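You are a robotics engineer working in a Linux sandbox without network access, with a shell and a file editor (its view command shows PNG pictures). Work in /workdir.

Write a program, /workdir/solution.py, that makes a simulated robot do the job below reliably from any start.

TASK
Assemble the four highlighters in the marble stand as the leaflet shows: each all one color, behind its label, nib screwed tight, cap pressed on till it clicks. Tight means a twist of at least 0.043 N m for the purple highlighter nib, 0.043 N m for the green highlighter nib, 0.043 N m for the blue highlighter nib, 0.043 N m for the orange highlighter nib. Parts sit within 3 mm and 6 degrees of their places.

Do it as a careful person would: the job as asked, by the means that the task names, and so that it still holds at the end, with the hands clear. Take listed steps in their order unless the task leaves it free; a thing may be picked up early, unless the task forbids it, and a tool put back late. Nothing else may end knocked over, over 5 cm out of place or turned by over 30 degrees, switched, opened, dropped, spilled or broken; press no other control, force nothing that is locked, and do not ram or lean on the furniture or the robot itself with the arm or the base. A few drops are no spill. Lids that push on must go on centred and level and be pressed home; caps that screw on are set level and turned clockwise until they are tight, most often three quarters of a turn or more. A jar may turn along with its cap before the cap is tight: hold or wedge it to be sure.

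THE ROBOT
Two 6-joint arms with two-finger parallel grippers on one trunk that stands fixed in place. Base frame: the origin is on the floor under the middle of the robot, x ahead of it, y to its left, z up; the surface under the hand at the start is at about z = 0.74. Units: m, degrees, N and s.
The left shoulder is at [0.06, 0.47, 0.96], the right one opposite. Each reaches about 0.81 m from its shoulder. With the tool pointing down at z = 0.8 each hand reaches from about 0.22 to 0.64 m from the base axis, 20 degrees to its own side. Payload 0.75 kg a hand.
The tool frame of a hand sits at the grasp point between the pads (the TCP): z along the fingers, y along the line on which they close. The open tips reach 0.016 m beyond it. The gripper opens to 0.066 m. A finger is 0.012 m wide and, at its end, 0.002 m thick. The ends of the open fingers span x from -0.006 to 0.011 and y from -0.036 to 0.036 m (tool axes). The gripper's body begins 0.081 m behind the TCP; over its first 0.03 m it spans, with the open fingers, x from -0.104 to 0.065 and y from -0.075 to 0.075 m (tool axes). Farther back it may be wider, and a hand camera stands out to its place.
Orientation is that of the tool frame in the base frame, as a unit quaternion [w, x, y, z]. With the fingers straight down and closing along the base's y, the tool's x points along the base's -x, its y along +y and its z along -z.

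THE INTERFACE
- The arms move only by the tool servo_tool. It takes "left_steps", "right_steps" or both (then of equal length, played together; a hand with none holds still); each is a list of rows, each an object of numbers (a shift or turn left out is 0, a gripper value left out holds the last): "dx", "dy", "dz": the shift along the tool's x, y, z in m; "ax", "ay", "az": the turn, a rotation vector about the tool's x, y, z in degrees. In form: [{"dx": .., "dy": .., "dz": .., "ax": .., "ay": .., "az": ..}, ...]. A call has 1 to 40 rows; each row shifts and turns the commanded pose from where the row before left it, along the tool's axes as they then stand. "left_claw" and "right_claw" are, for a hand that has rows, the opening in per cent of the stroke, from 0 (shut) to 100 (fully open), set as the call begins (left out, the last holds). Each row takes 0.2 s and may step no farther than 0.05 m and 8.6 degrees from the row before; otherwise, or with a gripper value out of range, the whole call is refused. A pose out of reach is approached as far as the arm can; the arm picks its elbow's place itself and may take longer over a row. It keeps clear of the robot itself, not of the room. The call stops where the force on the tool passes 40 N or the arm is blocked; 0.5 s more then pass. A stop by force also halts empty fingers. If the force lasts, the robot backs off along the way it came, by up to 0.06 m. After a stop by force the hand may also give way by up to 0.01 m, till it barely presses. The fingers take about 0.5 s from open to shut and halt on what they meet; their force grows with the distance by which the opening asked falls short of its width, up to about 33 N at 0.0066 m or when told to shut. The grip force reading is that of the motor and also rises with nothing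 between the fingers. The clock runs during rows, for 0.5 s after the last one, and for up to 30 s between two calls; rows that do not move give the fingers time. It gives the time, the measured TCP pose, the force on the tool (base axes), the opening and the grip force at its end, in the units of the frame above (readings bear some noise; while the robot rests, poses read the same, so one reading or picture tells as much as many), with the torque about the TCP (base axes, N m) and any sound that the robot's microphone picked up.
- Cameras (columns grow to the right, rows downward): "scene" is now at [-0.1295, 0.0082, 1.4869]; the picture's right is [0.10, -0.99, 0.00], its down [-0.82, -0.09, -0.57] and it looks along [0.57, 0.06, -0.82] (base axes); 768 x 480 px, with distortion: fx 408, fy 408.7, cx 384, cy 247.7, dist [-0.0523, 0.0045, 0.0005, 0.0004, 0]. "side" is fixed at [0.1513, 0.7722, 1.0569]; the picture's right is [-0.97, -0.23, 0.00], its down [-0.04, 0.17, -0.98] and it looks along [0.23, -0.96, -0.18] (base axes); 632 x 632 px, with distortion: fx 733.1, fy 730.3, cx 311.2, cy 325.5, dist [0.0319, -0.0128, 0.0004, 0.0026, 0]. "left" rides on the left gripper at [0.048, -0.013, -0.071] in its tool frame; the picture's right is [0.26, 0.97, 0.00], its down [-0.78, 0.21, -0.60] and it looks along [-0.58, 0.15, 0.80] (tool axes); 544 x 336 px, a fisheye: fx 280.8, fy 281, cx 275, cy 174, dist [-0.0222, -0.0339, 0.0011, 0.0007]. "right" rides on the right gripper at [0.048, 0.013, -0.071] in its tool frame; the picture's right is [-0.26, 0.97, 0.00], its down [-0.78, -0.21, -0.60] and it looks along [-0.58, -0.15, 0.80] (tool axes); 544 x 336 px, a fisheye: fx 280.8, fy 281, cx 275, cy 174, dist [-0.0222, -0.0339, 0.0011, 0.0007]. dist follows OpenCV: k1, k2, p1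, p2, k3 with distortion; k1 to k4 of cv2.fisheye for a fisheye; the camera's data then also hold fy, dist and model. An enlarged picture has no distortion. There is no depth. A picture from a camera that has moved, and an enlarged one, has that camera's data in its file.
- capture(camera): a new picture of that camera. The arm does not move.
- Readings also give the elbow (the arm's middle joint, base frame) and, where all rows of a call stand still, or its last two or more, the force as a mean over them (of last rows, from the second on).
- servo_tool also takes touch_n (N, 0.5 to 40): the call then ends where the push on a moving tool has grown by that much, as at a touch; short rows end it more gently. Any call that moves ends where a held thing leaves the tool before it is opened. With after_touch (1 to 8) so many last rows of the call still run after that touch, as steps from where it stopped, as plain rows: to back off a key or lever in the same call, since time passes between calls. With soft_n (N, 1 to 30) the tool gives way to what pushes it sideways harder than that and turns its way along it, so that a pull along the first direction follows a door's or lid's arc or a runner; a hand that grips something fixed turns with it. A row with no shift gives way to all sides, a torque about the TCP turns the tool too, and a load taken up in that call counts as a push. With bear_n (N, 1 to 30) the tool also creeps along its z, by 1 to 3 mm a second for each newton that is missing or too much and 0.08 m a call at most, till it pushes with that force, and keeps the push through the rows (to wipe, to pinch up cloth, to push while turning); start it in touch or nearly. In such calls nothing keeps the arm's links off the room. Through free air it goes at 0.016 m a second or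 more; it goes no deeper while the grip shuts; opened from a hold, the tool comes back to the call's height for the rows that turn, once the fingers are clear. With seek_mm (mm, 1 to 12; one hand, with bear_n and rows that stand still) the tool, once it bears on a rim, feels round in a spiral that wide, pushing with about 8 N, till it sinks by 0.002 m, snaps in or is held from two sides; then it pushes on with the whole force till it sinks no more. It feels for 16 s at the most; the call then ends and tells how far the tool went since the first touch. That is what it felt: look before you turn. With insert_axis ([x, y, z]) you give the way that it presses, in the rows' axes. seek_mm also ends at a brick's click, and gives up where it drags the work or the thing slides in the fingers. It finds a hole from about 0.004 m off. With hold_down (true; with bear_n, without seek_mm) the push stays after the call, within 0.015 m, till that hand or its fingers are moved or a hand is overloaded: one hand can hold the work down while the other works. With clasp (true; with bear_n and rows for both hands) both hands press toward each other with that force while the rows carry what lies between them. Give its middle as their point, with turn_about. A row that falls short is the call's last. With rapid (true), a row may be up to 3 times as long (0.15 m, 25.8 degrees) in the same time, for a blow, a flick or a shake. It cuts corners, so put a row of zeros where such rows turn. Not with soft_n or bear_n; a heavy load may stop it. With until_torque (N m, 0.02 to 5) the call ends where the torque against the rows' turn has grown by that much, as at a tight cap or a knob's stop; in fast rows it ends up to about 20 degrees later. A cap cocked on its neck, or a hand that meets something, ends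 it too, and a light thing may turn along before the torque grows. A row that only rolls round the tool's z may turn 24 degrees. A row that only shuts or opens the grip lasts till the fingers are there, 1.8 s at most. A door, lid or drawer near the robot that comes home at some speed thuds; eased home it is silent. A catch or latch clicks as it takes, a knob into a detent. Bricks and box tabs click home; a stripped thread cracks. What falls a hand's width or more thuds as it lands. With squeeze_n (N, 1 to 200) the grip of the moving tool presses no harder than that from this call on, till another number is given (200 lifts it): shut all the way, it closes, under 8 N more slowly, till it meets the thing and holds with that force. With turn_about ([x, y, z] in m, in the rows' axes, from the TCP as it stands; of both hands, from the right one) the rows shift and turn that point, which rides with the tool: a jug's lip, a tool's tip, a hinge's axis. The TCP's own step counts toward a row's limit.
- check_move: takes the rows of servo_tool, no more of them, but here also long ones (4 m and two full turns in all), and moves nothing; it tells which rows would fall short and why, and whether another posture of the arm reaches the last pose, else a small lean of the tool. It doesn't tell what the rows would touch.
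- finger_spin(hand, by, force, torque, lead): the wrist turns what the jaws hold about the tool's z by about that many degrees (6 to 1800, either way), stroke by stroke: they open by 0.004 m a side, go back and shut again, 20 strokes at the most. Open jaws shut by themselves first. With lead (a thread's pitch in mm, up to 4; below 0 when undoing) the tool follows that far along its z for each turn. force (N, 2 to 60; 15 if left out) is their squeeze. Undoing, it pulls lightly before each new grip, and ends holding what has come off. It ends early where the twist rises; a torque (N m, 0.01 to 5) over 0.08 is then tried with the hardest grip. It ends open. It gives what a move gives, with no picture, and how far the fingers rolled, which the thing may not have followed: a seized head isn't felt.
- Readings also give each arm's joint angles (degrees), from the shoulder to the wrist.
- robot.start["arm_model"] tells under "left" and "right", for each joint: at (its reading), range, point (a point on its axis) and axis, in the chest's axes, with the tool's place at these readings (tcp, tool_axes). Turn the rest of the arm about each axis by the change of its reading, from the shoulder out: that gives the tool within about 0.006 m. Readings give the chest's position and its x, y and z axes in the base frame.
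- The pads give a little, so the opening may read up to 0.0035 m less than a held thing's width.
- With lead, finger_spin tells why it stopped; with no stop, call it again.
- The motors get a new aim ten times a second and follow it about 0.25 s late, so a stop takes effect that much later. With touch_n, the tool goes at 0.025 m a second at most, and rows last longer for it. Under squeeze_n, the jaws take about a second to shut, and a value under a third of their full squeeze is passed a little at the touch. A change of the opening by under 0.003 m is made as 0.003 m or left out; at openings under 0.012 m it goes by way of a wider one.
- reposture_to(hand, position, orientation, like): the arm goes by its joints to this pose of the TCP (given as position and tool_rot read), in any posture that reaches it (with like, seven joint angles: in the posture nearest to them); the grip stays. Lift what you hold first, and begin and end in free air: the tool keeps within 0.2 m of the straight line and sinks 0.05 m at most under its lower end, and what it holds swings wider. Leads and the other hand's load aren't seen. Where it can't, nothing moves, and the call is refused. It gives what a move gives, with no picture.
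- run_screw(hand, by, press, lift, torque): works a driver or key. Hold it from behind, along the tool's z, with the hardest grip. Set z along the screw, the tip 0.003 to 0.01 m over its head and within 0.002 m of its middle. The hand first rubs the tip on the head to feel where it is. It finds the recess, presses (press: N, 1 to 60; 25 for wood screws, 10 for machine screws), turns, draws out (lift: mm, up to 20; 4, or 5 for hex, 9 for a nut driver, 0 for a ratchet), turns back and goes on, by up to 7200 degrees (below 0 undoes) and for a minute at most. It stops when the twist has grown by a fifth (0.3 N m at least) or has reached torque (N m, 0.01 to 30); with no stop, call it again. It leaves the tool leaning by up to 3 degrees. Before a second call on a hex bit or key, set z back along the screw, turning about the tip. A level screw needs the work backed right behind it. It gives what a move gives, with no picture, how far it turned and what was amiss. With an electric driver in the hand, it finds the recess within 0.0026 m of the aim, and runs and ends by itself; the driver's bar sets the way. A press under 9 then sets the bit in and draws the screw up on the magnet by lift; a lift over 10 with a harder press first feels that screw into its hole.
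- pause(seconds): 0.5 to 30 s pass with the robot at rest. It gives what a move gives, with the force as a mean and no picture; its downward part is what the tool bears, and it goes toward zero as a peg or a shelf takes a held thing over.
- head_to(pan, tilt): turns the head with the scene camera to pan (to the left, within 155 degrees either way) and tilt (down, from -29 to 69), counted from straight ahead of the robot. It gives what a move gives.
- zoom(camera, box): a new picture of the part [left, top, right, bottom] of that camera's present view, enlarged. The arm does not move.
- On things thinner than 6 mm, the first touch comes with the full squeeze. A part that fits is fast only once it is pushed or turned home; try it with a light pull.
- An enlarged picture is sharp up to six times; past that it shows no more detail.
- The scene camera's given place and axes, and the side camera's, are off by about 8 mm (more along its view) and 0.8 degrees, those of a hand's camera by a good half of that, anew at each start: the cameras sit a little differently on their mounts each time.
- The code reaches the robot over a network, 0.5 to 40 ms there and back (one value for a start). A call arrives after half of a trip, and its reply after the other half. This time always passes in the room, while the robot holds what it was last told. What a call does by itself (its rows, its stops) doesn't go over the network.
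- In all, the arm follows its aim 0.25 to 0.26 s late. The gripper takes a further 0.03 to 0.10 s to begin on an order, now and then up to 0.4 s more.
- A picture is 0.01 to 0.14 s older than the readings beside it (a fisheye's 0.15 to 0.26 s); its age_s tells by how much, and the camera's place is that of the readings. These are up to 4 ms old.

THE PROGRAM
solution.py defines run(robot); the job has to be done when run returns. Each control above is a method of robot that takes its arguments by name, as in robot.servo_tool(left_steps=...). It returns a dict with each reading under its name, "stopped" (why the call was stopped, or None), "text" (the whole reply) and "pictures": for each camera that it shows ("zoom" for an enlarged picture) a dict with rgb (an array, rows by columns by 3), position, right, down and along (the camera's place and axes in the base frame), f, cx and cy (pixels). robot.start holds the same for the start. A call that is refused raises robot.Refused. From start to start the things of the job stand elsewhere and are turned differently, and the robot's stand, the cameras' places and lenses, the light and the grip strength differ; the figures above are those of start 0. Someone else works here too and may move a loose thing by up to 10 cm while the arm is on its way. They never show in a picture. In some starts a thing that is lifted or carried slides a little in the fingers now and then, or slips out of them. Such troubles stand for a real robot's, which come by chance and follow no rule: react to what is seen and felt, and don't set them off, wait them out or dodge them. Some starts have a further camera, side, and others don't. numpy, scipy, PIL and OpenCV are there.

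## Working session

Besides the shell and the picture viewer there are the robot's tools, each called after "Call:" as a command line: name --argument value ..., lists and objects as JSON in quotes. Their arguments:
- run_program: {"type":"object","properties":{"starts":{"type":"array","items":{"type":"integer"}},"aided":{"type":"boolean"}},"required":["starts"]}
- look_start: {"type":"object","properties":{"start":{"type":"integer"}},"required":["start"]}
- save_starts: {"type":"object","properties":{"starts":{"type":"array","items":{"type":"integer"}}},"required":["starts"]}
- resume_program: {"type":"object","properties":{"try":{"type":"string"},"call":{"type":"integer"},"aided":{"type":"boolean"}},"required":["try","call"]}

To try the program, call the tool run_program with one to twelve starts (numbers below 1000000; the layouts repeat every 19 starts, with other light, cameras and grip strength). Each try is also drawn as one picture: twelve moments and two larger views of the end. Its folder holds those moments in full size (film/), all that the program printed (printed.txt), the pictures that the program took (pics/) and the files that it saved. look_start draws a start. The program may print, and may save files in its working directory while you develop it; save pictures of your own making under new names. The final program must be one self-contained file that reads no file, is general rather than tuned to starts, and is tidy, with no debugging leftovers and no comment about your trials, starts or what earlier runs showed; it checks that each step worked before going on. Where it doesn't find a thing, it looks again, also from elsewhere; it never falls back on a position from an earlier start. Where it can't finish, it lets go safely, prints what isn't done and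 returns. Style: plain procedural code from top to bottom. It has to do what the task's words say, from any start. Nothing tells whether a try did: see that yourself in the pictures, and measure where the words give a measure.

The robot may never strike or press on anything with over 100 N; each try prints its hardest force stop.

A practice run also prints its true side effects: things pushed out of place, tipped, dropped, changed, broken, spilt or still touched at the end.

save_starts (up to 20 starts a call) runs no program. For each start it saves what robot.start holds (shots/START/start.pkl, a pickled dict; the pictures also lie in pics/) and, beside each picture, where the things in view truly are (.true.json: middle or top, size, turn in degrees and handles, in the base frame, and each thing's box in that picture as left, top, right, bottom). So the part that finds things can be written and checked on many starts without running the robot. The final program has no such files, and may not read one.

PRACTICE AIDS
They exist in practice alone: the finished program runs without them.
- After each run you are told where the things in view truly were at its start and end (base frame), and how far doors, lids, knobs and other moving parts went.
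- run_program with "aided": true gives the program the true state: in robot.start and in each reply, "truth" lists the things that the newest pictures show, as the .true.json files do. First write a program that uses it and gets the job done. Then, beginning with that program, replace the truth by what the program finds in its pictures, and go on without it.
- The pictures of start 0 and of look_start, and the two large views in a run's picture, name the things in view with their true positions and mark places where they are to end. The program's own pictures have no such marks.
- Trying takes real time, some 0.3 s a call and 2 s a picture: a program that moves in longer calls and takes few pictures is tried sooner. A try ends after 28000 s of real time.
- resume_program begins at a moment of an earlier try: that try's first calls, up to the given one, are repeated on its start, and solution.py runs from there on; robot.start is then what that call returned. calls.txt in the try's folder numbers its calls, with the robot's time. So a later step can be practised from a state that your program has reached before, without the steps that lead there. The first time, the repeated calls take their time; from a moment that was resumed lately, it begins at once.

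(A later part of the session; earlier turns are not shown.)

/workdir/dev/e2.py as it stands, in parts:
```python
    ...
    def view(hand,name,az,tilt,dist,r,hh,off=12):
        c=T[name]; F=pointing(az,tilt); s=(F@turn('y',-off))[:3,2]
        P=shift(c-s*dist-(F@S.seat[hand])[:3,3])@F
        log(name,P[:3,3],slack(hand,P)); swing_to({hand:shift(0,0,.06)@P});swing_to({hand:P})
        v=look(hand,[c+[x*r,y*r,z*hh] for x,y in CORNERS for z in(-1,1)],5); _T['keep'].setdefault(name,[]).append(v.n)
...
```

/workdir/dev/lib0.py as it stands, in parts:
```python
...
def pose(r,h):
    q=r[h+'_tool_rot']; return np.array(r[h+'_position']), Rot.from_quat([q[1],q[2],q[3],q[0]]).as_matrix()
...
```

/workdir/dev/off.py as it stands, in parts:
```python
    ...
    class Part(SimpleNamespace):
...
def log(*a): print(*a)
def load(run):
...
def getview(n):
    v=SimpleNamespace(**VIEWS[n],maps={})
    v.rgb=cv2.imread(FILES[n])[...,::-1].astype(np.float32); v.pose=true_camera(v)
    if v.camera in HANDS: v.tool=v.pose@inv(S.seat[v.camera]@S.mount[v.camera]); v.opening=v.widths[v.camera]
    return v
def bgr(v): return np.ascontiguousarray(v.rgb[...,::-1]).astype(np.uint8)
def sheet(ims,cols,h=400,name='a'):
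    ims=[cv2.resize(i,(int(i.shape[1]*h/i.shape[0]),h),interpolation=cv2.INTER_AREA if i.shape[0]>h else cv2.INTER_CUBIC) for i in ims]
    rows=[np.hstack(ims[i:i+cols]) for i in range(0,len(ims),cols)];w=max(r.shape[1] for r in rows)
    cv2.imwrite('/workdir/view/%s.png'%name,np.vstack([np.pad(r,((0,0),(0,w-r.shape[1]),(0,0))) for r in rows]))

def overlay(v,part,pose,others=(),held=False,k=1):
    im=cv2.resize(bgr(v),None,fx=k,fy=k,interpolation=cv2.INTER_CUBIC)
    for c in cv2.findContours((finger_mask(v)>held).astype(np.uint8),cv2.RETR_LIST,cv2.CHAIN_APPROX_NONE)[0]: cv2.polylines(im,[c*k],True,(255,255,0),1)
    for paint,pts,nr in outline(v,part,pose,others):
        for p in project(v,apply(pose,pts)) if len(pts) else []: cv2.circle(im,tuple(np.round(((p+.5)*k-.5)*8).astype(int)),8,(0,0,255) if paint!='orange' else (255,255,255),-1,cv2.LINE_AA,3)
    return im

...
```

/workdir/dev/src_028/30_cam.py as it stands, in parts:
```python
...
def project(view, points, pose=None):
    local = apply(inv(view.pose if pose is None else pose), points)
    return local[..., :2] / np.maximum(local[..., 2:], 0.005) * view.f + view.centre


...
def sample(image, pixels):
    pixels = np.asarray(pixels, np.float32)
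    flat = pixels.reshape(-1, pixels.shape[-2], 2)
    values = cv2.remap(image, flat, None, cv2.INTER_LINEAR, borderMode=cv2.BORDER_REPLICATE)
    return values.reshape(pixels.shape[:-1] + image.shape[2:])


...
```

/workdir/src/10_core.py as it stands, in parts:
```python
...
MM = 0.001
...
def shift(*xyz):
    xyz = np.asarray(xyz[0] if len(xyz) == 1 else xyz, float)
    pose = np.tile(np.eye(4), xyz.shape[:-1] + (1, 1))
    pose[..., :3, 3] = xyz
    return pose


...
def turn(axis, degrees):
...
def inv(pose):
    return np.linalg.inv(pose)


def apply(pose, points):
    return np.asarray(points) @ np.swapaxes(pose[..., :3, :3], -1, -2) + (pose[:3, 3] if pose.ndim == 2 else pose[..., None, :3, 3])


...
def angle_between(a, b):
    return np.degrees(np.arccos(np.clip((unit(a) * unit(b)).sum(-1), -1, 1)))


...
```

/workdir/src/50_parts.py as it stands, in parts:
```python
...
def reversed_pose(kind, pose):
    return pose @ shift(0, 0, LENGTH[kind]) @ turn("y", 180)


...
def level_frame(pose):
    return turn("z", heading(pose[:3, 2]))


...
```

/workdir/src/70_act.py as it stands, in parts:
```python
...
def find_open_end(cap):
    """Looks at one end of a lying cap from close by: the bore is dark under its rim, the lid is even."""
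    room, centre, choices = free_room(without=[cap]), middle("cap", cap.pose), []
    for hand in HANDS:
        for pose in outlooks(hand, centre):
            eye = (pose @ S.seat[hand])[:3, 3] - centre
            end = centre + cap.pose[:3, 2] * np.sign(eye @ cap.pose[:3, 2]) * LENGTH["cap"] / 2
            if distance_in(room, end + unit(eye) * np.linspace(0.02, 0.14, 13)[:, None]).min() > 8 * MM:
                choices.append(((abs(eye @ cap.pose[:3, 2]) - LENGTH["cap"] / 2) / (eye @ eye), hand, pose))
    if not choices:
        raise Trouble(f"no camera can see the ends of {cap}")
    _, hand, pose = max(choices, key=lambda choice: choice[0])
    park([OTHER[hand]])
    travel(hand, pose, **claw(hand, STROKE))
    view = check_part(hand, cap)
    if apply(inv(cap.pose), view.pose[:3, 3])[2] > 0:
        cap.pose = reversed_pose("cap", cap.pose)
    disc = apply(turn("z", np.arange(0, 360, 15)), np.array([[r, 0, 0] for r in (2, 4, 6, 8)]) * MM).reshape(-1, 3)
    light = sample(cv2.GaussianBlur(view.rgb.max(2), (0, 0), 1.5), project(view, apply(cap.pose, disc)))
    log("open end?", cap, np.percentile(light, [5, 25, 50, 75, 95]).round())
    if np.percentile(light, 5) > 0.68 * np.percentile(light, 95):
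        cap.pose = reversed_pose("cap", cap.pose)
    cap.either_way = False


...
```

```bash
cd /workdir; cat src/75_fit.py src/80_main.py; cat dev/build.sh dev/m0.py dev/m1.py dev/trace.py
```

```text
# ---------------------------------------------------------------- putting the highlighters together

SOCKET_DEPTH = 28 * MM
# Above the barrel's lower end: where a part's lower end belongs, and where it first meets what is there already.
HOME = {"barrel": 0.0, "cartridge": 26 * MM, "nib": 78 * MM, "cap": 78 * MM}
MOUTH = {"barrel": SOCKET_DEPTH, "cartridge": 86 * MM, "nib": 100 * MM, "cap": 119.5 * MM}
NIB_PLAY, NIB_TURN = 6 * MM, 1080.0
SCREW_GAP, SCREW_SQUEEZE = 30 * MM, 24
TIP = np.array([2.5, 0, 16]) * MM


def socket_pose(colour):
    return S.stand @ shift(SLOT_X[S.labels.index(colour)], SOCKET_Y, -SOCKET_DEPTH)


def stack_of(colour):
    return [part for part in others_than() if part.colour == colour and part.placed]


def home_of(part):
    """Where the part belongs: upright, and on the axis of its barrel's neck."""
    socket, barrel = socket_pose(part.colour), S.parts["barrel", part.colour]
    neck = apply(barrel.pose if barrel.placed and part is not barrel else socket, 82 * MM * UP)
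    return shift(np.r_[(neck - socket[:3, 3])[:2], HOME[part.kind]]) @ socket


def stack_box(colour, low, high):
    return apply(socket_pose(colour), box_points([-0.016, -0.016, low], [0.016, 0.016, high]))


def looks_down_on(hand, colour, height):
    """Whether the hand is right over this highlighter and its camera sees it down to this height."""
    point = apply(socket_pose(colour), height * UP)
    return np.linalg.norm((apply(tool(hand), PAD) - point)[:2]) < 0.03 and raw_pixels(hand, point[None])[0, 1] > 6


def check_stack(view, part, also=()):
    """Measures a part that sits in its place, and moves the rest of its highlighter along with it."""
    others = [other for other in others_than(part) if other.colour != part.colour or other.kind != "cartridge"] + list(also)
    strays = [shift(turn("z", yaw)[:3, 0] * 5 * MM) @ part.pose for yaw in range(0, 360, 90)]
    pose, share = measure(view, part, part.pose, np.eye(4), (2, 2, 0.4, 1, 1, 2), strays, others)
    log("stack", part, round(share, 2), (apply(inv(socket_pose(part.colour)) @ pose, (82 * MM - HOME[part.kind]) * UP) / MM).round(1))
    if share < 0.45:
        raise Trouble(f"{part} is not where it was")
    move = pose @ inv(part.pose)
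    for member in stack_of(part.colour):
        member.pose = move @ member.pose


def check_socket(view, colour, azimuth):
    """Makes sure that the dark socket lies below the held barrel."""
    rim = raised(socket_pose(colour), SOCKET_DEPTH) @ turn("z", azimuth)
    inside, outside = (np.median(sample(view.rgb.mean(2), project(view, apply(rim, np.array(points) * MM)))) for points in (
        [(x, y, 0) for x in (-8, -5) for y in (-7, 0, 7)], [(-15, y, 0) for y in (-8, 0, 8)] + [(-6, y, 0) for y in (-16, 16)]))
    log("socket", colour, round(inside / outside, 2))
    if inside > 0.8 * outside:
        raise Trouble("the socket is not where it was")


def hover(hand, part, azimuth):
    """Brings the held part over its place and measures both; gives the tool's pose for each height over home."""
    gap, low = {"barrel": (0.026, 0.018), "cartridge": (0.016, 0.064), "nib": (0.014, 0.066), "cap": (0.010, 0.100)}[part.kind]
    travel(hand, holding_at(hand, raised(home_of(part), MOUTH[part.kind] - HOME[part.kind] + gap), azimuth))
    view = check_held(hand, [stack_box(part.colour, low - 0.014, MOUTH[part.kind])])
    if looks_down_on(hand, part.colour, low):
        if part.kind == "barrel":
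            check_socket(view, part.colour, azimuth)
        else:
            below = S.parts["nib" if part.kind == "cap" else "barrel", part.colour]
            check_stack(view, below, [Part(part.kind, part.colour, view.tool @ S.held[hand][1])])
    over_home = holding_at(hand, home_of(part), azimuth)
    return lambda height: raised(over_home, height)


def slide_in(hand, part, azimuth, last):
    """Lowers a barrel or a cartridge into its opening, lets go at the last height and leaves the rest to its weight."""
    at = hover(hand, part, azimuth)
    foot = S.held[hand][1][:3, 3]
    if feel_in(hand, at(MOUTH[part.kind] - HOME[part.kind]), foot, 7 * MM) < 6 * MM:
        raise Trouble(f"{part} did not go in")
    aside = -missing(hand, at(0), foot) * [1, 1, 0]
    miss = sink_to(hand, shift(aside) @ at(last), foot, 2 * MM, tries=1)
    log("  in", (aside / MM).round(1), (miss / MM).round(1), S.reading[hand + "_contact_force"])
    part.placed = True
    let_go(hand, home_of(part))


def swing_round(hand, pose, degrees):
    """Swings the tool round an upright axis; pose gives the tool's pose for each angle."""
    steps = np.linspace(degrees[0], degrees[1], int(abs(degrees[1] - degrees[0]) / 7) + 2)[1:]
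    return send({hand: commands_for(hand, inverse(hand, np.array([pose(angle) for angle in steps])), trust=0)})


def start_nib(hand, nib, azimuth):
    """Sets the nib over the cartridge on to the neck and turns it into the thread."""
    at = hover(hand, nib, azimuth)
    seat = S.held[hand][1]
    if feel_in(hand, at(MOUTH["nib"] - HOME["nib"]), seat[:3, 3], 6 * MM) < 5 * MM:
        raise Trouble(f"{nib} did not go over the cartridge")
    nib.placed, nib.pose, S.held[hand] = True, raised(home_of(nib), NIB_PLAY), None  # the thread catches it from here on
    if lower(hand, at(NIB_PLAY), seat[:3, 3], 3 * MM) < -1.2 * MM:
        seek(hand)
    log("  seated", (missing(hand, at(0), seat[:3, 3]) / MM).round(1), S.reading[hand + "_contact_force"])
    swing_round(hand, lambda angle: raised(nib.pose, -3 * MM) @ turn("z", angle) @ inv(seat), (azimuth, azimuth - 30))
    nib.turned = 30
    set_jaws(hand, SCREW_GAP)


def screwing_grip(nib):
    """The hand, tilt and span of azimuths that give the longest easy stroke."""
    room, best = free_room(without=stack_of(nib.colour)), (0, None)
    for hand in HANDS:
        merit = merits(room, hand, "nib", [raised(home_of(nib), 3 * MM)], 7)[0]
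        for tilt, row in zip(TILTS, merit):
            for count in range(4, 21) if tilt < 50 else ():
                worst = np.min([np.roll(row, i) for i in range(count + 1)], 0)
                worth = min(worst.max(), 0.45) * count * np.cos(np.radians(tilt)) ** 4
                if worth > best[0]:
                    best = worth, (hand, tilt, AZIMUTHS[worst.argmax()], AZIMUTHS[worst.argmax()] - 7.5 * count)
    if not best[1]:
        raise Trouble(f"no hand has room to turn {nib}")
    return best[1]


def tighten(nib):
    """Screws the nib down stroke by stroke, till the twist rises and the fingers slip round it."""
    hand, tilt, first, last = screwing_grip(nib)
    log("screwing", nib, hand, tilt, first, last)
    at = lambda azimuth, up=0.0: raised(home_of(nib), 3 * MM + up) @ grip("nib", azimuth, tilt)
    park([OTHER[hand]])
    travel(hand, at(first, 0.045), **claw(hand, SCREW_GAP))
    if looks_down_on(hand, nib.colour, 0.064):
        check_stack(look(hand, stack_box(nib.colour, 0.05, 0.09)), S.parts["barrel", nib.colour])
    free, hard, start = [], 0, nib.turned
    while hard < 2:
        if nib.turned > max(NIB_TURN, start) + 600:
            raise Trouble(f"{nib} does not get tight")
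        log("  regrip", (missing(hand, at(first), PAD) / MM).round(1), (sink_to(hand, at(first), PAD, tries=1) / MM).round(1))
        set_jaws(hand, 0, squeeze_n=SCREW_SQUEEZE)
        if not holds(hand, "nib"):
            raise Trouble(f"the fingers missed {nib}")
        azimuth, hard = first, 0
        while azimuth > last and hard < 2:
            step = min(azimuth - last, max(NIB_TURN - nib.turned, 25))
            swing_round(hand, at, (azimuth, azimuth - step))
            azimuth, nib.turned = azimuth - step, nib.turned + step
            resistance = -np.dot(S.reading[hand + "_moment"], tool(hand)[:3, 2])
            if nib.turned < NIB_TURN - 100:
                free.append(resistance)
            elif nib.turned >= NIB_TURN:
                hard = hard + 1 if resistance > np.median(free or [0.03]) + 0.075 else 0
            log("  stroke", nib.turned, round(resistance, 3), opening(hand), (missing(hand, at(azimuth), PAD) / MM).round(1), S.reading[hand + "_contact_force"])
        set_jaws(hand, SCREW_GAP)
        if hard < 2:
            swing_round(hand, lambda angle: at(angle, 7 * MM), (azimuth, first))
    nib.pose = home_of(nib)
    rise(hand, nib)


def bear_down(hand, pose, point, limit):
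    """Pushes down ever harder, keeping a point of the tool on its line, till there is a click or the push is at the limit."""
    for _ in range(24):
        if "snap" in S.heard or missing(hand, pose, point)[2] > 12 * MM:
            break
        aside = 0.7 * missing(hand, pose, point)
        send({hand: [shift(aside[0], aside[1], -3 * MM) @ S.command[hand]] * 2})
        log("  press", (missing(hand, pose, point) / MM).round(1), S.reading[hand + "_contact_force"], S.heard)
        if S.reading[hand + "_contact_force"][2] > limit:
            break
    send({hand: commands_for(hand, [read_joints(hand) + S.offset[hand]], trust=0)})


def press_cap(hand, cap, azimuth):
    """Sets the cap over the nib and presses it on; a cap that jams is left there, to be pushed from above."""
    at = hover(hand, cap, azimuth)
    foot, S.heard = S.held[hand][1][:3, 3], ""
    depth = feel_in(hand, at(26 * MM), foot, 17 * MM)
    if depth < -3 * MM:
        raise Trouble(f"{cap} did not go over the nib")
    cap.placed, cap.pose, S.held[hand] = True, home_of(cap), None
    if depth > 14 * MM:
        bear_down(hand, at(0), foot, 26)
    cap.clicked = "snap" in S.heard
    set_jaws(hand, gap_for("cap"))


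def go_over(part, tilt, height, width):
    """Brings a hand's tips to a height over the top of a part in the stand, leaning about as told; gives the hand and its pose on that top."""
    room, choices = free_room(without=stack_of(part.colour)), []
    top = apply(part.pose, LENGTH[part.kind] * UP)
    frame = shift(top + (7 * MM - GRIP_HEIGHT["cap"]) * UP)
    for hand in HANDS:
        merit = merits(room, hand, "cap", [frame], 0)[0] - abs(TILTS[:, None] - tilt) / 60
        t, a = np.unravel_index(merit.argmax(), merit.shape)
        near = np.linalg.norm(tool(hand)[:2, 3] - top[:2]) < 0.1
        choices.append((merit.max() + 0.1 * near, hand, shift(top) @ pointing(AZIMUTHS[a], TILTS[t]) @ shift(-TIP)))
    _, hand, pose = max(choices, key=lambda choice: choice[0])
    park([OTHER[hand]])
    travel(hand, raised(pose, height), **claw(hand, width))
    return hand, pose


def push_home(part):
    """Presses on the top of a part with the fingertips."""
    hand, pose = go_over(part, 0, 0.025, 7 * MM if part.kind == "barrel" else 0)
    sink_to(hand, raised(pose, 4 * MM), TIP, tries=1)
    S.heard = ""
    bear_down(hand, raised(pose, home_of(part)[2, 3] - part.pose[2, 3]), TIP, 28 if part.kind == "cap" else 10)
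    part.clicked = "snap" in S.heard or part.clicked
    glide(hand, raised(pose, 0.018), still=2, **claw(hand, gap_for(part.kind)))
    part.pose = raised(home_of(part), NIB_PLAY * (part.kind == "nib"))


def height_over_home(part):
    """Looks at a part in the stand; tells how much too high it sits."""
    hands = [hand for hand in HANDS if looks_down_on(hand, part.colour, 0.058)]
    hand = hands[0] if hands else go_over(part, 15, 0.02, gap_for(part.kind))[0]
    view = look(hand, stack_box(part.colour, 0.046, HOME[part.kind] + LENGTH[part.kind] + 0.014))
    if part.kind != "barrel":
        check_stack(view, S.parts["barrel", part.colour])
    if part.kind == "cartridge":  # only its white end tells it from the barrel behind it
        flank = apply(home_of(part), 68 * MM * UP) + RADIUS["cartridge"] * unit((view.pose[:3, 3] - part.pose[:3, 3]) * [1, 1, 0])
        heights = np.arange(-5, 40) * MM
        pixels = project(view, flank + heights[:, None] * UP)
        white = (sample(likeness(view, part.colour), pixels) < 0.3) & (sample(likeness(view, "black"), pixels) < 0.5)
        white = white[:-3] & white[1:-2] & white[2:-1] & white[3:]
        pose, share = raised(home_of(part), max(heights[white.argmax()] - 2 * MM, 0)), float(white.any())
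    else:
        others = [other for other in others_than(part) if other.colour != part.colour or other.kind == "barrel"]
        spread = (0.7, 0.7, 3, 1, 1, 2) if part.kind == "barrel" else (0.4, 0.4, 4, 1.5, 1.5, 0.1)
        strays = [raised(home_of(part), up * MM) for up in range(0, 28, 5)]
        pose, share = measure(view, part, part.pose, np.eye(4), spread, strays, others)
    height = pose[2, 3] - home_of(part)[2, 3]
    log("home", part, round(share, 2), round(height / MM, 1), ((pose - home_of(part))[:2, 3] / MM).round(1))
    if share < 0.4:
        part.placed, part.pose = False, None
        raise Trouble(f"{part} does not show in its place")
    part.pose = pose
    return height


def bring(part):
    """Takes a loose part to its place, putting it down on the way if it needs another grip or the other hand."""
    for _ in range(8):
        leg = next_leg(part)
        if leg.part.either_way:
            find_open_end(leg.part)
            continue
        log("LEG", leg.part, leg.hand, "tilt", leg.tilt, "take", leg.take, "put", leg.put, "final", leg.final, "ease", round(leg.ease, 2), leg.pose[:3, 3].round(3), is_upright(leg.pose))
        take(leg)
        if not leg.final:
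            put_down(leg.hand, leg.pose, leg.put)
            continue
        if part.kind == "nib":
            start_nib(leg.hand, part, leg.put)
        elif part.kind == "cap":
            press_cap(leg.hand, part, leg.put)
        else:
            slide_in(leg.hand, part, leg.put, 1.5 * MM if part.kind == "barrel" else 19 * MM)
        return rise(leg.hand, part)
    raise Trouble(f"{part} does not get nearer to its place")


def assemble(part):
    if part.pose is None:  # it is not on the table, so it may have slipped into its place
        part.placed, part.pose = True, home_of(part)
    if not part.placed:
        bring(part)
    play = NIB_PLAY + 5 * MM if part.kind == "nib" else 2.5 * MM
    if height_over_home(part) > play or (part.kind == "cap" and not part.clicked):
        push_home(part)
        if height_over_home(part) > play:
            part.placed, part.pose = False, None
            raise Trouble(f"{part} sits too high")
    if part.kind == "nib":
        tighten(part)
        if height_over_home(part) > 2 * MM:
            raise Trouble(f"{part} is not down on its barrel")
    part.done = True
    checkpoint(f"{part.colour}_{part.kind}")


# ---------------------------------------------------------------- the job

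GAZES = ((0, 50), (12, 46), (-12, 54))
ATTEMPTS = 6


def free_hands():
    for hand in HANDS:
        if S.held[hand]:
            attempt(put_back, hand)
        attempt(withdraw, hand)


def next_part(kind):
    """The part of this kind to go on with: the one that was tried least, and of those the one with the most room."""
    before = KINDS[:KINDS.index(kind)]
    parts = [part for part in S.parts.values() if part.kind == kind and not part.done and part.attempts < ATTEMPTS
             and all(S.parts[other, part.colour].done for other in before)]

    def ease(part):
        if part.pose is None or part.placed:
            return -10 * part.attempts + 5 * (part.pose is not None)
        room = free_room(without=[part])
        return np.clip(max(merits(room, hand, kind, [part.pose]).max() for hand in HANDS), 0, 0.9) - 10 * part.attempts + part.pose[2, 2] + 1

    return max(parts, key=ease, default=None)


def assemble_all():
    """The leaflet's steps in their order: barrels, cartridges, nibs, caps."""
    for kind in KINDS:
        while part := next_part(kind):
            if not attempt(assemble, part):
                part.attempts += 1
                if sum(p.attempts for p in S.parts.values()) > MAXT: return
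                free_hands()
                attempt(survey, 0.04 * (part.attempts % 3 - 1))
                checkpoint(f"{part.colour}_{kind}_{part.attempts}")


def finish():
    free_hands()
    attempt(park)
    undone = [str(part) for part in S.parts.values() if not part.done]
    print("Not done: " + ", ".join(undone) if undone else "All four highlighters are assembled.")


def do_job(robot):
    begin(robot)
    if any(attempt(calibrate, pan, tilt) for pan, tilt in GAZES):
        for lean in (0, 0.04, -0.04):
            if attempt(survey, lean) and len(others_than()) == len(S.parts):
                break
        checkpoint("survey")
        assemble_all()
    finish()
#!/bin/bash
# usage: build.sh experiment.py [run checkpoint]
cd /workdir; cat src/[1-8]*.py dev/trace.py dev/fromtruth.py "$1" > solution.py
if [ -n "$2" ]; then python3 - "$2" "$3" >> solution.py <<'P'
import sys,pickle,zlib,base64
c=pickle.load(open('/workdir/runs/%s/trace.pkl'%sys.argv[1],'rb'))['check'][sys.argv[2]]
print('SAVED=%r'%base64.b64encode(zlib.compress(pickle.dumps(c)))); print('resume at call',c[0],file=sys.stderr)
P
fi
python3 -m py_compile solution.py
MAXT = 6
def main(robot): do_job(robot)
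MAXT = 4
def main(robot):
    restore(robot)
    for p in S.parts.values(): p.attempts = 0
    assemble_all(); finish()


# ---- development tracing
import pickle as _pk, time as _time, atexit as _ae
np.set_printoptions(precision=4, suppress=True, linewidth=220)
_out = open("log.txt", "w"); _T = dict(calls=[], views=[], keep={}); _t0 = _time.time(); _n = [0]
def log(*a):
    print("[%d %.0fs]" % (_n[0], S.reading["clock"]), *a, file=_out, flush=True)
_call0, _look0 = call, look
def call(name, **k):
    _n[0] += 1
    r = _call0(name, **k)
    if "left_position" in r:
        extra = [l for l in r["text"].split("\n") if l.split(":")[0] not in r and "allow a turn" not in l]
        if extra or r["stopped"]: log("TEXT", name, r["stopped"], extra)
        _T["calls"].append((_n[0], name, k, {a: b for a, b in r.items() if a not in ("pictures", "text", "truth")}, dict(S.command), 0))
    if "truth" in r: _T["truth"] = r["truth"]
    return r
def look(camera, points, *a, **k):
    v = _look0(camera, points, *a, **k); v.n = _n[0]
    _T["views"].append({**{a: b for a, b in vars(v).items() if a not in ("maps", "rgb")}, "widths": {h: opening(h) for h in HANDS}, "tools": {h: tool(h) for h in HANDS}})
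    return v
def state():
    return {a: b for a, b in vars(S).items() if a not in ("robot", "reading", "lens")} | {"lens": {n: {**l, "rgb": np.zeros(l["rgb"].shape[:2] + (0,))} for n, l in S.lens.items()}}
def dump():
    _T["state"] = state()
    _pk.dump(_T, open("trace.pkl", "wb")); log("real time", round(_time.time() - _t0))
def run(robot):
    try: main(robot)
    except Exception:
        import traceback; traceback.print_exc(file=_out); print('ERROR, see log')
    finally: dump()
import copy as _cp, zlib as _zl, base64 as _b64
def checkpoint(name):
    st=state(); st.pop("fixtures",None)
    fx=_zl.compress(np.round(S.fixtures/0.0005).astype(np.uint8).tobytes()) if hasattr(S,"fixtures") else None
    _T.setdefault("check",{})[name]=(_n[0],_pk.dumps(dict(st=_plain(st),fx=fx))); log("CHECKPOINT",name,_n[0])
def _plain(st):
    st=dict(st); P=st.get("parts",{})
    st["held"]={h:(v and ((v[0].kind,v[0].colour),v[1])) for h,v in st["held"].items()}
    st["parts"]={k:dict(vars(p)) for k,p in P.items()}
    return st
def _unplain(st):
    for k,v in st.items(): setattr(S,k,v)
    S.parts={k:Part(**d) for k,d in st["parts"].items()}
    S.held={h:(v and (S.parts[v[0]],v[1])) for h,v in st["held"].items()}
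def restore(robot):
    n,blob=_pk.loads(_zl.decompress(_b64.b64decode(SAVED))); d=_pk.loads(blob); _unplain(d["st"]); _n[0]=n
    if d["fx"]: S.fixtures=np.frombuffer(_zl.decompress(d["fx"]),np.uint8).reshape(ROOM_SHAPE).astype(np.float32)*0.0005
    S.robot,S.reading=robot,robot.start
def dump():
    st=state(); st.pop("fixtures",None); _T["state"]=_plain(st)
    _pk.dump(_T, open("trace.pkl", "wb")); log("real time", round(_time.time() - _t0))
def tr(*names):
    call("capture",camera="scene")
    return [(t["name"],t["centre"],t["yaw"],t["tilt"]) for t in _T.get("truth",[]) if any(all(w in t["name"] for w in n.split()) for n in names)]

_fit0=fit_part
def fit_part(views,part,pose,frame,spread,others=(),held=False):
    r=_fit0(views,part,pose,frame,spread,others,held)
    _T.setdefault("fits",[]).append(dict(n=[v.n for v in views],kind=part.kind,colour=part.colour,start=pose,frame=frame,spread=spread,held=held,pose=r[0],share=r[1],others=[dict(kind=o.kind,colour=o.colour,pose=o.pose) for o in others]))
    return r
```

```bash
cd /workdir; for r in runs/031_start*; do echo "== $r"; grep -E "TROUBLE|open end" $r/log.txt | cut -c1-200; echo "snaps: $(grep -c 'press.*snap' $r/log.txt)"; done; sort -k3 -n /tmp/mon.txt | grep Mem | tail -1
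```

```text
== runs/031_start38
[599 896s] TROUBLE the green barrel is not where it was 
snaps: 4
== runs/031_start42
[576 837s] TROUBLE the orange barrel is not where it was 
[709 1061s] TROUBLE the orange barrel is not where it was 
[727 1093s] TROUBLE the orange barrel is not where it was 
[745 1124s] TROUBLE the orange barrel is not where it was 
[764 1156s] TROUBLE the orange barrel is not where it was 
[783 1187s] TROUBLE the orange barrel is not where it was 
[885 1331s] open end? the purple cap [100. 116. 127. 138. 154.]
[920 1408s] TROUBLE the purple cap did not go over the nib 
snaps: 2
== runs/031_start43
[777 1173s] open end? the green cap [ 24.  34.  50.  82. 118.]
[812 1224s] open end? the orange cap [ 35.  41.  45.  55. 107.]
snaps: 4
== runs/031_start44
snaps: 4
== runs/031_start46
[743 1138s] open end? the purple cap [44. 61. 77. 84. 97.]
snaps: 4
== runs/031_start48
[717 1119s] open end? the blue cap [108. 128. 140. 155. 170.]
[750 1186s] TROUBLE the blue cap did not go over the nib 
[775 1232s] open end? the green cap [ 57. 128. 141. 149. 173.]
[810 1288s] open end? the blue cap [159. 182. 199. 208. 215.]
snaps: 4
== runs/031_start51
snaps: 4
== runs/031_start53
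[741 1166s] open end? the orange cap [ 66.  77.  86.  93. 109.]
[759 1206s] TROUBLE the orange cap did not go over the nib 
[785 1248s] open end? the orange cap [ 69.  81.  91.  99. 115.]
[805 1290s] TROUBLE the orange cap did not go over the nib 
[831 1334s] open end? the orange cap [ 65.  76.  85.  93. 109.]
[866 1395s] TROUBLE the orange cap did not go over the nib 
[891 1438s] open end? the orange cap [47. 52. 61. 70. 81.]
snaps: 4
Mem:            3984        2652        1064          13         496        1332
```

```bash
cd /workdir; cat dev/off.py; cat dev/v3.py; ls runs/031_start42 runs/031_start42/pics | head -30
```

```text
# offline helpers: load the sources and a run's trace
import sys,glob,pickle,json,os
for _f in sorted(glob.glob('/workdir/src/[1-8]*.py')): exec(compile(open(_f).read(),_f,'exec'))
sys.path.insert(0,'/workdir/dev')
np.set_printoptions(precision=4, suppress=True, linewidth=220)
if 'Part' not in globals():
    class Part(SimpleNamespace):
        __eq__=object.__eq__; __hash__=object.__hash__
def log(*a): print(*a)
def load(run):
    global TR,RUN,VIEWS
    RUN='/workdir/runs/'+run; TR=pickle.load(open(RUN+'/trace.pkl','rb'))
    for k,v in TR['state'].items(): setattr(S,k,v)
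    if 'parts' in TR['state']: S.parts={k:Part(**d) for k,d in S.parts.items()}
    S.fixtures=np.full(ROOM_SHAPE,ROOMY,np.float32); carve(S.fixtures,raised(S.stand,-.018),STAND_SIZE/2)
    VIEWS={v['n']:v for v in TR['views']}
    global FILES
    fs=sorted(glob.glob(RUN+'/pics/*_zoom.png'),key=lambda f:int(os.path.basename(f).split('_')[0]));FILES=dict(zip(list(VIEWS)[::-1],fs[::-1]))
    if len(fs)!=len(VIEWS): print('pictures',len(fs),'views',len(VIEWS))
def getview(n):
    v=SimpleNamespace(**VIEWS[n],maps={})
    v.rgb=cv2.imread(FILES[n])[...,::-1].astype(np.float32); v.pose=true_camera(v)
    if v.camera in HANDS: v.tool=v.pose@inv(S.seat[v.camera]@S.mount[v.camera]); v.opening=v.widths[v.camera]
    return v
def bgr(v): return np.ascontiguousarray(v.rgb[...,::-1]).astype(np.uint8)
def sheet(ims,cols,h=400,name='a'):
    ims=[cv2.resize(i,(int(i.shape[1]*h/i.shape[0]),h),interpolation=cv2.INTER_AREA if i.shape[0]>h else cv2.INTER_CUBIC) for i in ims]
    rows=[np.hstack(ims[i:i+cols]) for i in range(0,len(ims),cols)];w=max(r.shape[1] for r in rows)
    cv2.imwrite('/workdir/view/%s.png'%name,np.vstack([np.pad(r,((0,0),(0,w-r.shape[1]),(0,0))) for r in rows]))

def overlay(v,part,pose,others=(),held=False,k=1):
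    im=cv2.resize(bgr(v),None,fx=k,fy=k,interpolation=cv2.INTER_CUBIC)
    for c in cv2.findContours((finger_mask(v)>held).astype(np.uint8),cv2.RETR_LIST,cv2.CHAIN_APPROX_NONE)[0]: cv2.polylines(im,[c*k],True,(255,255,0),1)
    for paint,pts,nr in outline(v,part,pose,others):
        for p in project(v,apply(pose,pts)) if len(pts) else []: cv2.circle(im,tuple(np.round(((p+.5)*k-.5)*8).astype(int)),8,(0,0,255) if paint!='orange' else (255,255,255),-1,cv2.LINE_AA,3)
    return im

def showfits(ns,cols=4,h=450):
    ims=[]
    for n in ns:
        v=getview(n); im=None
        for f in TR.get('fits',[]):
            if n in f['n'] and f['kind'] in SHAPES:
                o=overlay(v,Part(kind=f['kind'],colour=f['colour']),f['pose'],[Part(**d) for d in f['others']],f['held']); b=bgr(v)
                if im is None: im=o
                else: m=(o!=b).any(2); im[m]=o[m]
        im=bgr(v) if im is None else im; cv2.putText(im,str(n),(4,20),0,.7,(0,255,255),2); ims.append(im)
    sheet(ims,cols,h)
exec(open('/workdir/dev/off.py').read())
load(sys.argv[1]); showfits([int(a) for a in sys.argv[2:]],int(os.environ.get('C',4)),int(os.environ.get('H',600)))
runs/031_start42:
calls.txt
film
film.png
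log.txt
pics
printed.txt
solution.py
trace.pkl

runs/031_start42/pics:
000_left.json
000_left.png
000_right.json
000_right.png
000_scene.json
000_scene.png
000_side.json
000_side.png
006_scene.json
006_scene.png
007_zoom.json
007_zoom.png
008_zoom.json
008_zoom.png
010_zoom.json
010_zoom.png
013_zoom.json
013_zoom.png
015_zoom.json
```

```bash
cd /workdir; cat > dev/oe.py <<'E'
exec(open('/workdir/dev/off.py').read())
import re
ims=[]
for run in sys.argv[1:]:
    ns=[int(m.group(1)) for l in open('/workdir/runs/%s/log.txt'%run) if (m:=re.match(r'\[(\d+) .*open end',l))]
    if not ns: continue
    load(run)
    for n in ns:
        v=getview(n); im=bgr(v); cv2.putText(im,run[-2:]+' '+str(n),(4,30),0,1.0,(0,255,255),2); ims.append(im)
sheet(ims,4,300)
E
python3 dev/oe.py 031_start42 031_start43 031_start46 031_start48 031_start53 $(ls runs | grep -E '^02[78]')
```

```text
(no output)
```

View /workdir/view/a.png

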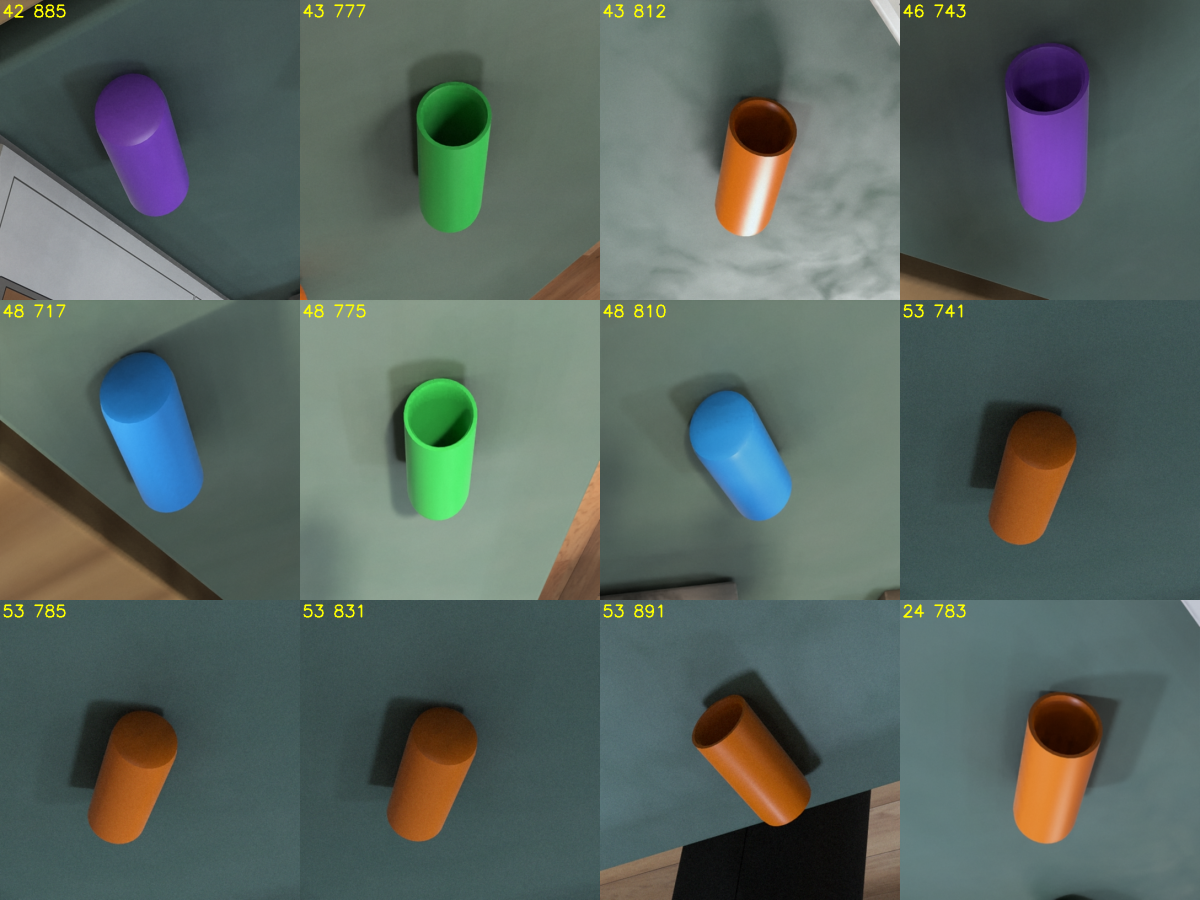

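```bash
cd /workdir; cat > dev/oe.py <<'E'
exec(open('/workdir/dev/off.py').read())
import re
ims=[]
for run in sys.argv[1:]:
    ns=[int(m.group(1)) for l in open('/workdir/runs/%s/log.txt'%run) if (m:=re.match(r'\[(\d+) .*open end',l))]
    if not ns: continue
    load(run)
    for n in ns:
        v=getview(n); f=[f for f in TR['fits'] if n in f['n']][-1]; pose=f['pose']
        if apply(inv(pose), v.pose[:3, 3])[2] > 0: pose=reversed_pose("cap",pose)
        rs=np.arange(4,11.6,0.5)
        disc = apply(turn("z", np.arange(0, 360, 10)), np.array([[r, 0, 0] for r in rs]) * MM)
        light = sample(cv2.GaussianBlur(v.rgb.max(2), (0, 0), 1.0), project(v, apply(pose, disc.reshape(-1,3)))).reshape(36,-1)
        L=np.log(light+5)
        rise=np.max([L[:,i+3]-L[:,i] for i in range(7,12)],0)   # r 7.5..9.5 -> +1.5
        print(run,n,round(f['share'],2),np.percentile(rise,[25,50,75,90]).round(2), (np.percentile(light[:,:10],3)/np.median(light[:,12:14])).round(2))
        im=cv2.resize(np.clip(light,0,255).astype(np.uint8),(160,300),interpolation=cv2.INTER_NEAREST); ims.append(cv2.cvtColor(im,cv2.COLOR_GRAY2BGR))
sheet(ims,6,300)
E
python3 dev/oe.py 031_start42 031_start43 031_start46 031_start48 031_start53 $(ls runs | grep -E '^02[78]')
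```

```text
031_start42 885 0.9 [-0.04  0.    0.05  0.12] 0.8
031_start43 777 1.0 [0.12 0.53 1.3  1.65] 0.18
031_start43 812 0.94 [0.18 0.45 0.59 0.73] 0.51
031_start46 743 1.0 [0.03 0.15 0.54 1.  ] 0.41
031_start48 717 0.94 [-0.03  0.02  0.14  0.18] 0.7
031_start48 775 0.88 [0.14 0.42 0.82 1.58] 0.2
031_start48 810 0.91 [-0.04 -0.01  0.02  0.02] 0.85
031_start53 741 0.95 [-0.02  0.05  0.2   0.26] 0.74
031_start53 785 0.96 [-0.03  0.06  0.19  0.26] 0.73
031_start53 831 0.99 [-0.03  0.05  0.19  0.27] 0.74
031_start53 891 0.95 [-0.01  0.07  0.23  0.31] 0.82
028_start24 783 0.96 [0.2  0.43 0.58 0.77] 0.51
```

View /workdir/view/a.png

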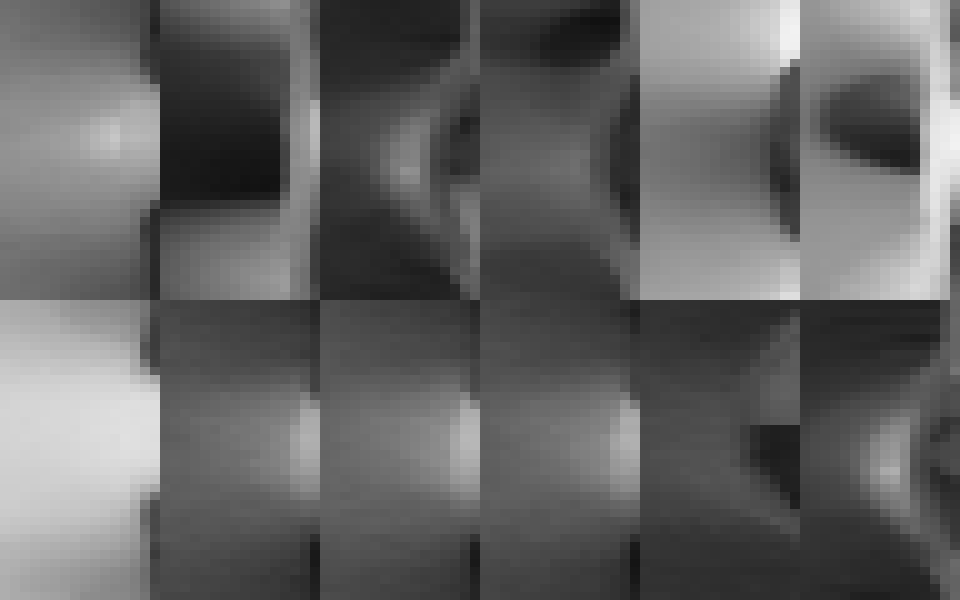

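```bash
cd /workdir; cat > dev/oe.py <<'E'
exec(open('/workdir/dev/off.py').read())
import re
ims=[]
for run in sys.argv[1:]:
    ns=[int(m.group(1)) for l in open('/workdir/runs/%s/log.txt'%run) if (m:=re.match(r'\[(\d+) .*open end',l))]
    if not ns: continue
    load(run)
    for n in ns:
        v=getview(n); f=[f for f in TR['fits'] if n in f['n']][-1]; pose=f['pose']
        if apply(inv(pose), v.pose[:3, 3])[2] > 0: pose=reversed_pose("cap",pose)
        end=shift(pose[:3,3])@level_frame(pose)
        g=cv2.GaussianBlur(v.rgb.max(2), (0, 0), 1.5)
        P=[project(v, apply(end, np.array([(0,y,s*z) for y in range(-4,5) for z in range(2,7)])*MM)) for s in (1,-1)]
        up,lo=[sample(g,p) for p in P]
        print(run,n,round(f['share'],2),round(np.percentile(up,20)/np.median(lo),2),round(np.mean(up)/np.mean(lo),2), angle_between(-pose[:3,2],v.pose[:3,3]-pose[:3,3]).round())
        im=overlay(v,Part('cap',f['colour']),f['pose'])
        for p in np.vstack(P): cv2.circle(im,tuple(np.round(p).astype(int)),1,(0,255,255),-1)
        ims.append(im)
sheet(ims,4,300)
E
python3 dev/oe.py 031_start42 031_start43 031_start46 031_start48 031_start53 $(ls runs | grep -E '^02[78]')
```

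```text
031_start42 885 0.9 1.25 1.29 31.0
031_start43 777 1.0 0.3 0.35 37.0
031_start43 812 0.94 0.59 0.62 41.0
031_start46 743 1.0 0.58 0.64 43.0
031_start48 717 0.94 1.31 1.34 40.0
031_start48 775 0.88 0.52 0.74 31.0
031_start48 810 0.91 1.18 1.19 33.0
031_start53 741 0.95 1.26 1.34 38.0
031_start53 785 0.96 1.29 1.36 39.0
031_start53 831 0.99 1.29 1.37 39.0
031_start53 891 0.95 0.66 0.69 60.0
028_start24 783 0.96 0.58 0.6 40.0
```

View /workdir/view/a.png

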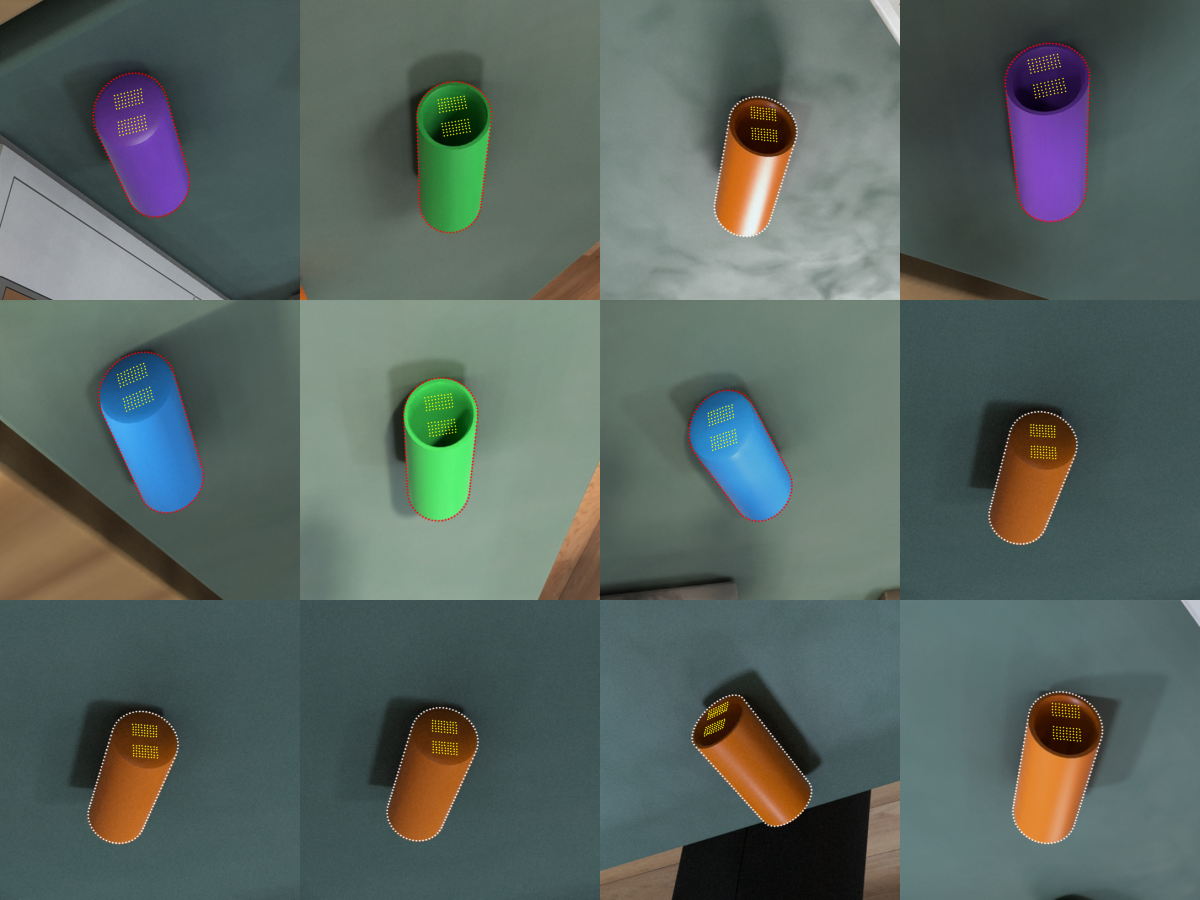

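```bash
cd /workdir; python3 - <<'E'
import re
s=open('src/70_act.py').read()
a=s.index('    disc = apply(turn("z", np.arange(0, 360, 15))'); b=s.index('    cap.either_way = False')
s=s[:a]+'''    end, patch = shift(cap.pose[:3, 3]) @ level_frame(cap.pose), np.mgrid[0:1, -4:5, 2:7].reshape(3, -1).T * MM
    upper, lower = (sample(cv2.GaussianBlur(view.rgb.max(2), (0, 0), 1.5), project(view, apply(end, side * patch))) for side in (1, -1))
    log("open end?", cap, round(np.percentile(upper, 20) / np.median(lower), 2))
    if np.percentile(upper, 20) > (0.97, 1.12, 0.85)[cap.attempts % 3] * np.median(lower):  # a retry decides a close call anew
        cap.pose = reversed_pose("cap", cap.pose)
'''+s[b:]
s=s.replace('the bore is dark under its rim, the lid is even.','the bore is darkest under its upper rim, where the domed lid is brightest.')
open('src/70_act.py','w').write(s)
E
grep -nE "orange|TROUBLE|stack|screwing" runs/031_start42/log.txt | sed -n '1,200p' | grep -A40 "LEG the orange nib" | cut -c1-200; grep -B8 -A12 TROUBLE runs/031_start38/log.txt | cut -c1-200
```

```text
242:[535 781s] LEG the orange nib right tilt 97.5 take 0.0 put 0.0 final False ease 0.79 [ 0.349 -0.161  0.749] False
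243:[538 791s] check nib orange 1.0 [-0.1  0.3 -1.1] 0.2
247:[552 806s] check nib orange 1.0 [ 5.1  1.4 -0.9] 0.4
248:[552 806s] LEG the orange nib right tilt 45.0 take 0.0 put 135.0 final True ease 0.85 [ 0.6   -0.007  0.822] True
249:[554 812s] check nib orange 1.0 [ 0.   0.4 -1. ] 0.1
252:[561 822s] stack the orange barrel 0.88 [-0.3 -0.9 81.9]
263:[576 837s] stack the orange barrel 0.0 [-0.3 -0.9 81.9]
264:[576 837s] TROUBLE the orange barrel is not where it was 
270:[593 861s] found the orange cap 1.55 0.72 [ 0.5238 -0.224   0.7505] False
271:[593 861s] CHECKPOINT orange_nib_1 593
282:[618 911s] stack the green barrel 0.75 [ 0.5 -0.4 81.6]
292:[633 925s] stack the green barrel 1.0 [ 0.3 -0.5 81.6]
294:[633 925s] screwing the green nib left 30.0 90.0 0.0
295:[635 929s] stack the green barrel 0.98 [ 0.3 -0.5 81.6]
321:[706 1052s] stack the green barrel 0.96 [-0.  -0.8 81.6]
324:[709 1061s] stack the orange barrel 0.0 [-0.3 -0.9 81.9]
325:[709 1061s] TROUBLE the orange barrel is not where it was 
330:[725 1085s] found the orange cap 1.51 0.65 [ 0.5226 -0.2232  0.7507] False
331:[725 1085s] CHECKPOINT orange_nib_2 725
332:[727 1093s] stack the orange barrel 0.0 [-0.3 -0.9 81.9]
333:[727 1093s] TROUBLE the orange barrel is not where it was 
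338:[743 1117s] found the orange cap 1.64 0.73 [ 0.5239 -0.2245  0.7506] False
339:[743 1117s] CHECKPOINT orange_nib_3 743
340:[745 1124s] stack the orange barrel 0.0 [-0.3 -0.9 81.9]
341:[745 1124s] TROUBLE the orange barrel is not where it was 
346:[762 1148s] found the orange cap 1.57 0.7 [ 0.5237 -0.2235  0.7504] False
347:[762 1148s] CHECKPOINT orange_nib_4 762
348:[764 1156s] stack the orange barrel 0.0 [-0.3 -0.9 81.9]
349:[764 1156s] TROUBLE the orange barrel is not where it was 
354:[781 1180s] found the orange cap 1.49 0.6 [ 0.5245 -0.2246  0.7509] False
355:[781 1180s] CHECKPOINT orange_nib_5 781
356:[783 1187s] stack the orange barrel 0.0 [-0.3 -0.9 81.9]
357:[783 1187s] TROUBLE the orange barrel is not where it was 
362:[800 1212s] found the orange cap 1.63 0.76 [ 0.5238 -0.2244  0.7506] False
363:[800 1212s] CHECKPOINT orange_nib_6 800
368:[809 1229s] stack the blue nib 0.98 [-0.4 -1.2 81.9]
381:[832 1256s] stack the blue barrel 0.77 [ 0.5 -0.8 81.9]
394:[858 1302s] stack the green nib 0.89 [-0.  -1.3 81.8]
411:[882 1321s] stack the green barrel 0.98 [ 0.2 -0.2 81.6]
430:[920 1408s] TROUBLE the purple cap did not go over the nib 
[589 886s]   feel [ 1.4 -0.5  9.5] [-7.4, 10.6, 0.8]
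[590 886s]   feel [-0.5 -0.5 -5.8] [-8.2, 11.4, 1.3]
[591 887s]   feel [-1.1  0.2 -2.5] [-2.2, 3.0, 2.6]
[592 888s]   feel [-0.1  0.1  0.5] [2.3, -3.8, 2.8]
[593 888s]   feel [-0.1  0.1  0.5] [-2.2, 3.8, 4.9]
[594 889s]   feel [-0.1  0.1  0.5] [-4.4, 7.0, 6.9]
[594 889s]   seated [-0.1  0.1 -5.5] [-4.4, 7.0, 6.9]
[599 896s] stack the green barrel 0.0 [ 0.7 -0.4 81.5]
[599 896s] TROUBLE the green barrel is not where it was 
[603 902s] stand 160 0.1
[615 920s] found the purple cap 1.87 0.97 [ 0.585  -0.3     0.7635] True
[615 920s] found the green cap 1.82 0.98 [ 0.3053 -0.269   0.763 ] True
[615 920s] found the blue cap 1.85 0.97 [ 0.408  -0.3015  0.7631] True
[615 920s] found the orange cap 1.85 0.96 [ 0.5257 -0.2598  0.7634] True
[615 920s] CHECKPOINT green_nib_1 615
[617 927s] stack the green barrel 0.98 [ 0.1 -1.2 81.5]
[617 927s] home the green nib 0.98 5.3 [-0.3 -0.2]
[617 927s] screwing the green nib right 30.0 180.0 135.0
[619 930s] stack the green barrel 0.98 [ 0.1 -1.2 81.5]
[623 933s]   regrip [  2.   -1.1 -40.5] [1.5 0.4 4.2]
[625 937s]   stroke 75.0 0.012 0.0172 [2.2 0.3 4.2] [-7.4, -9.2, 0.3]
```

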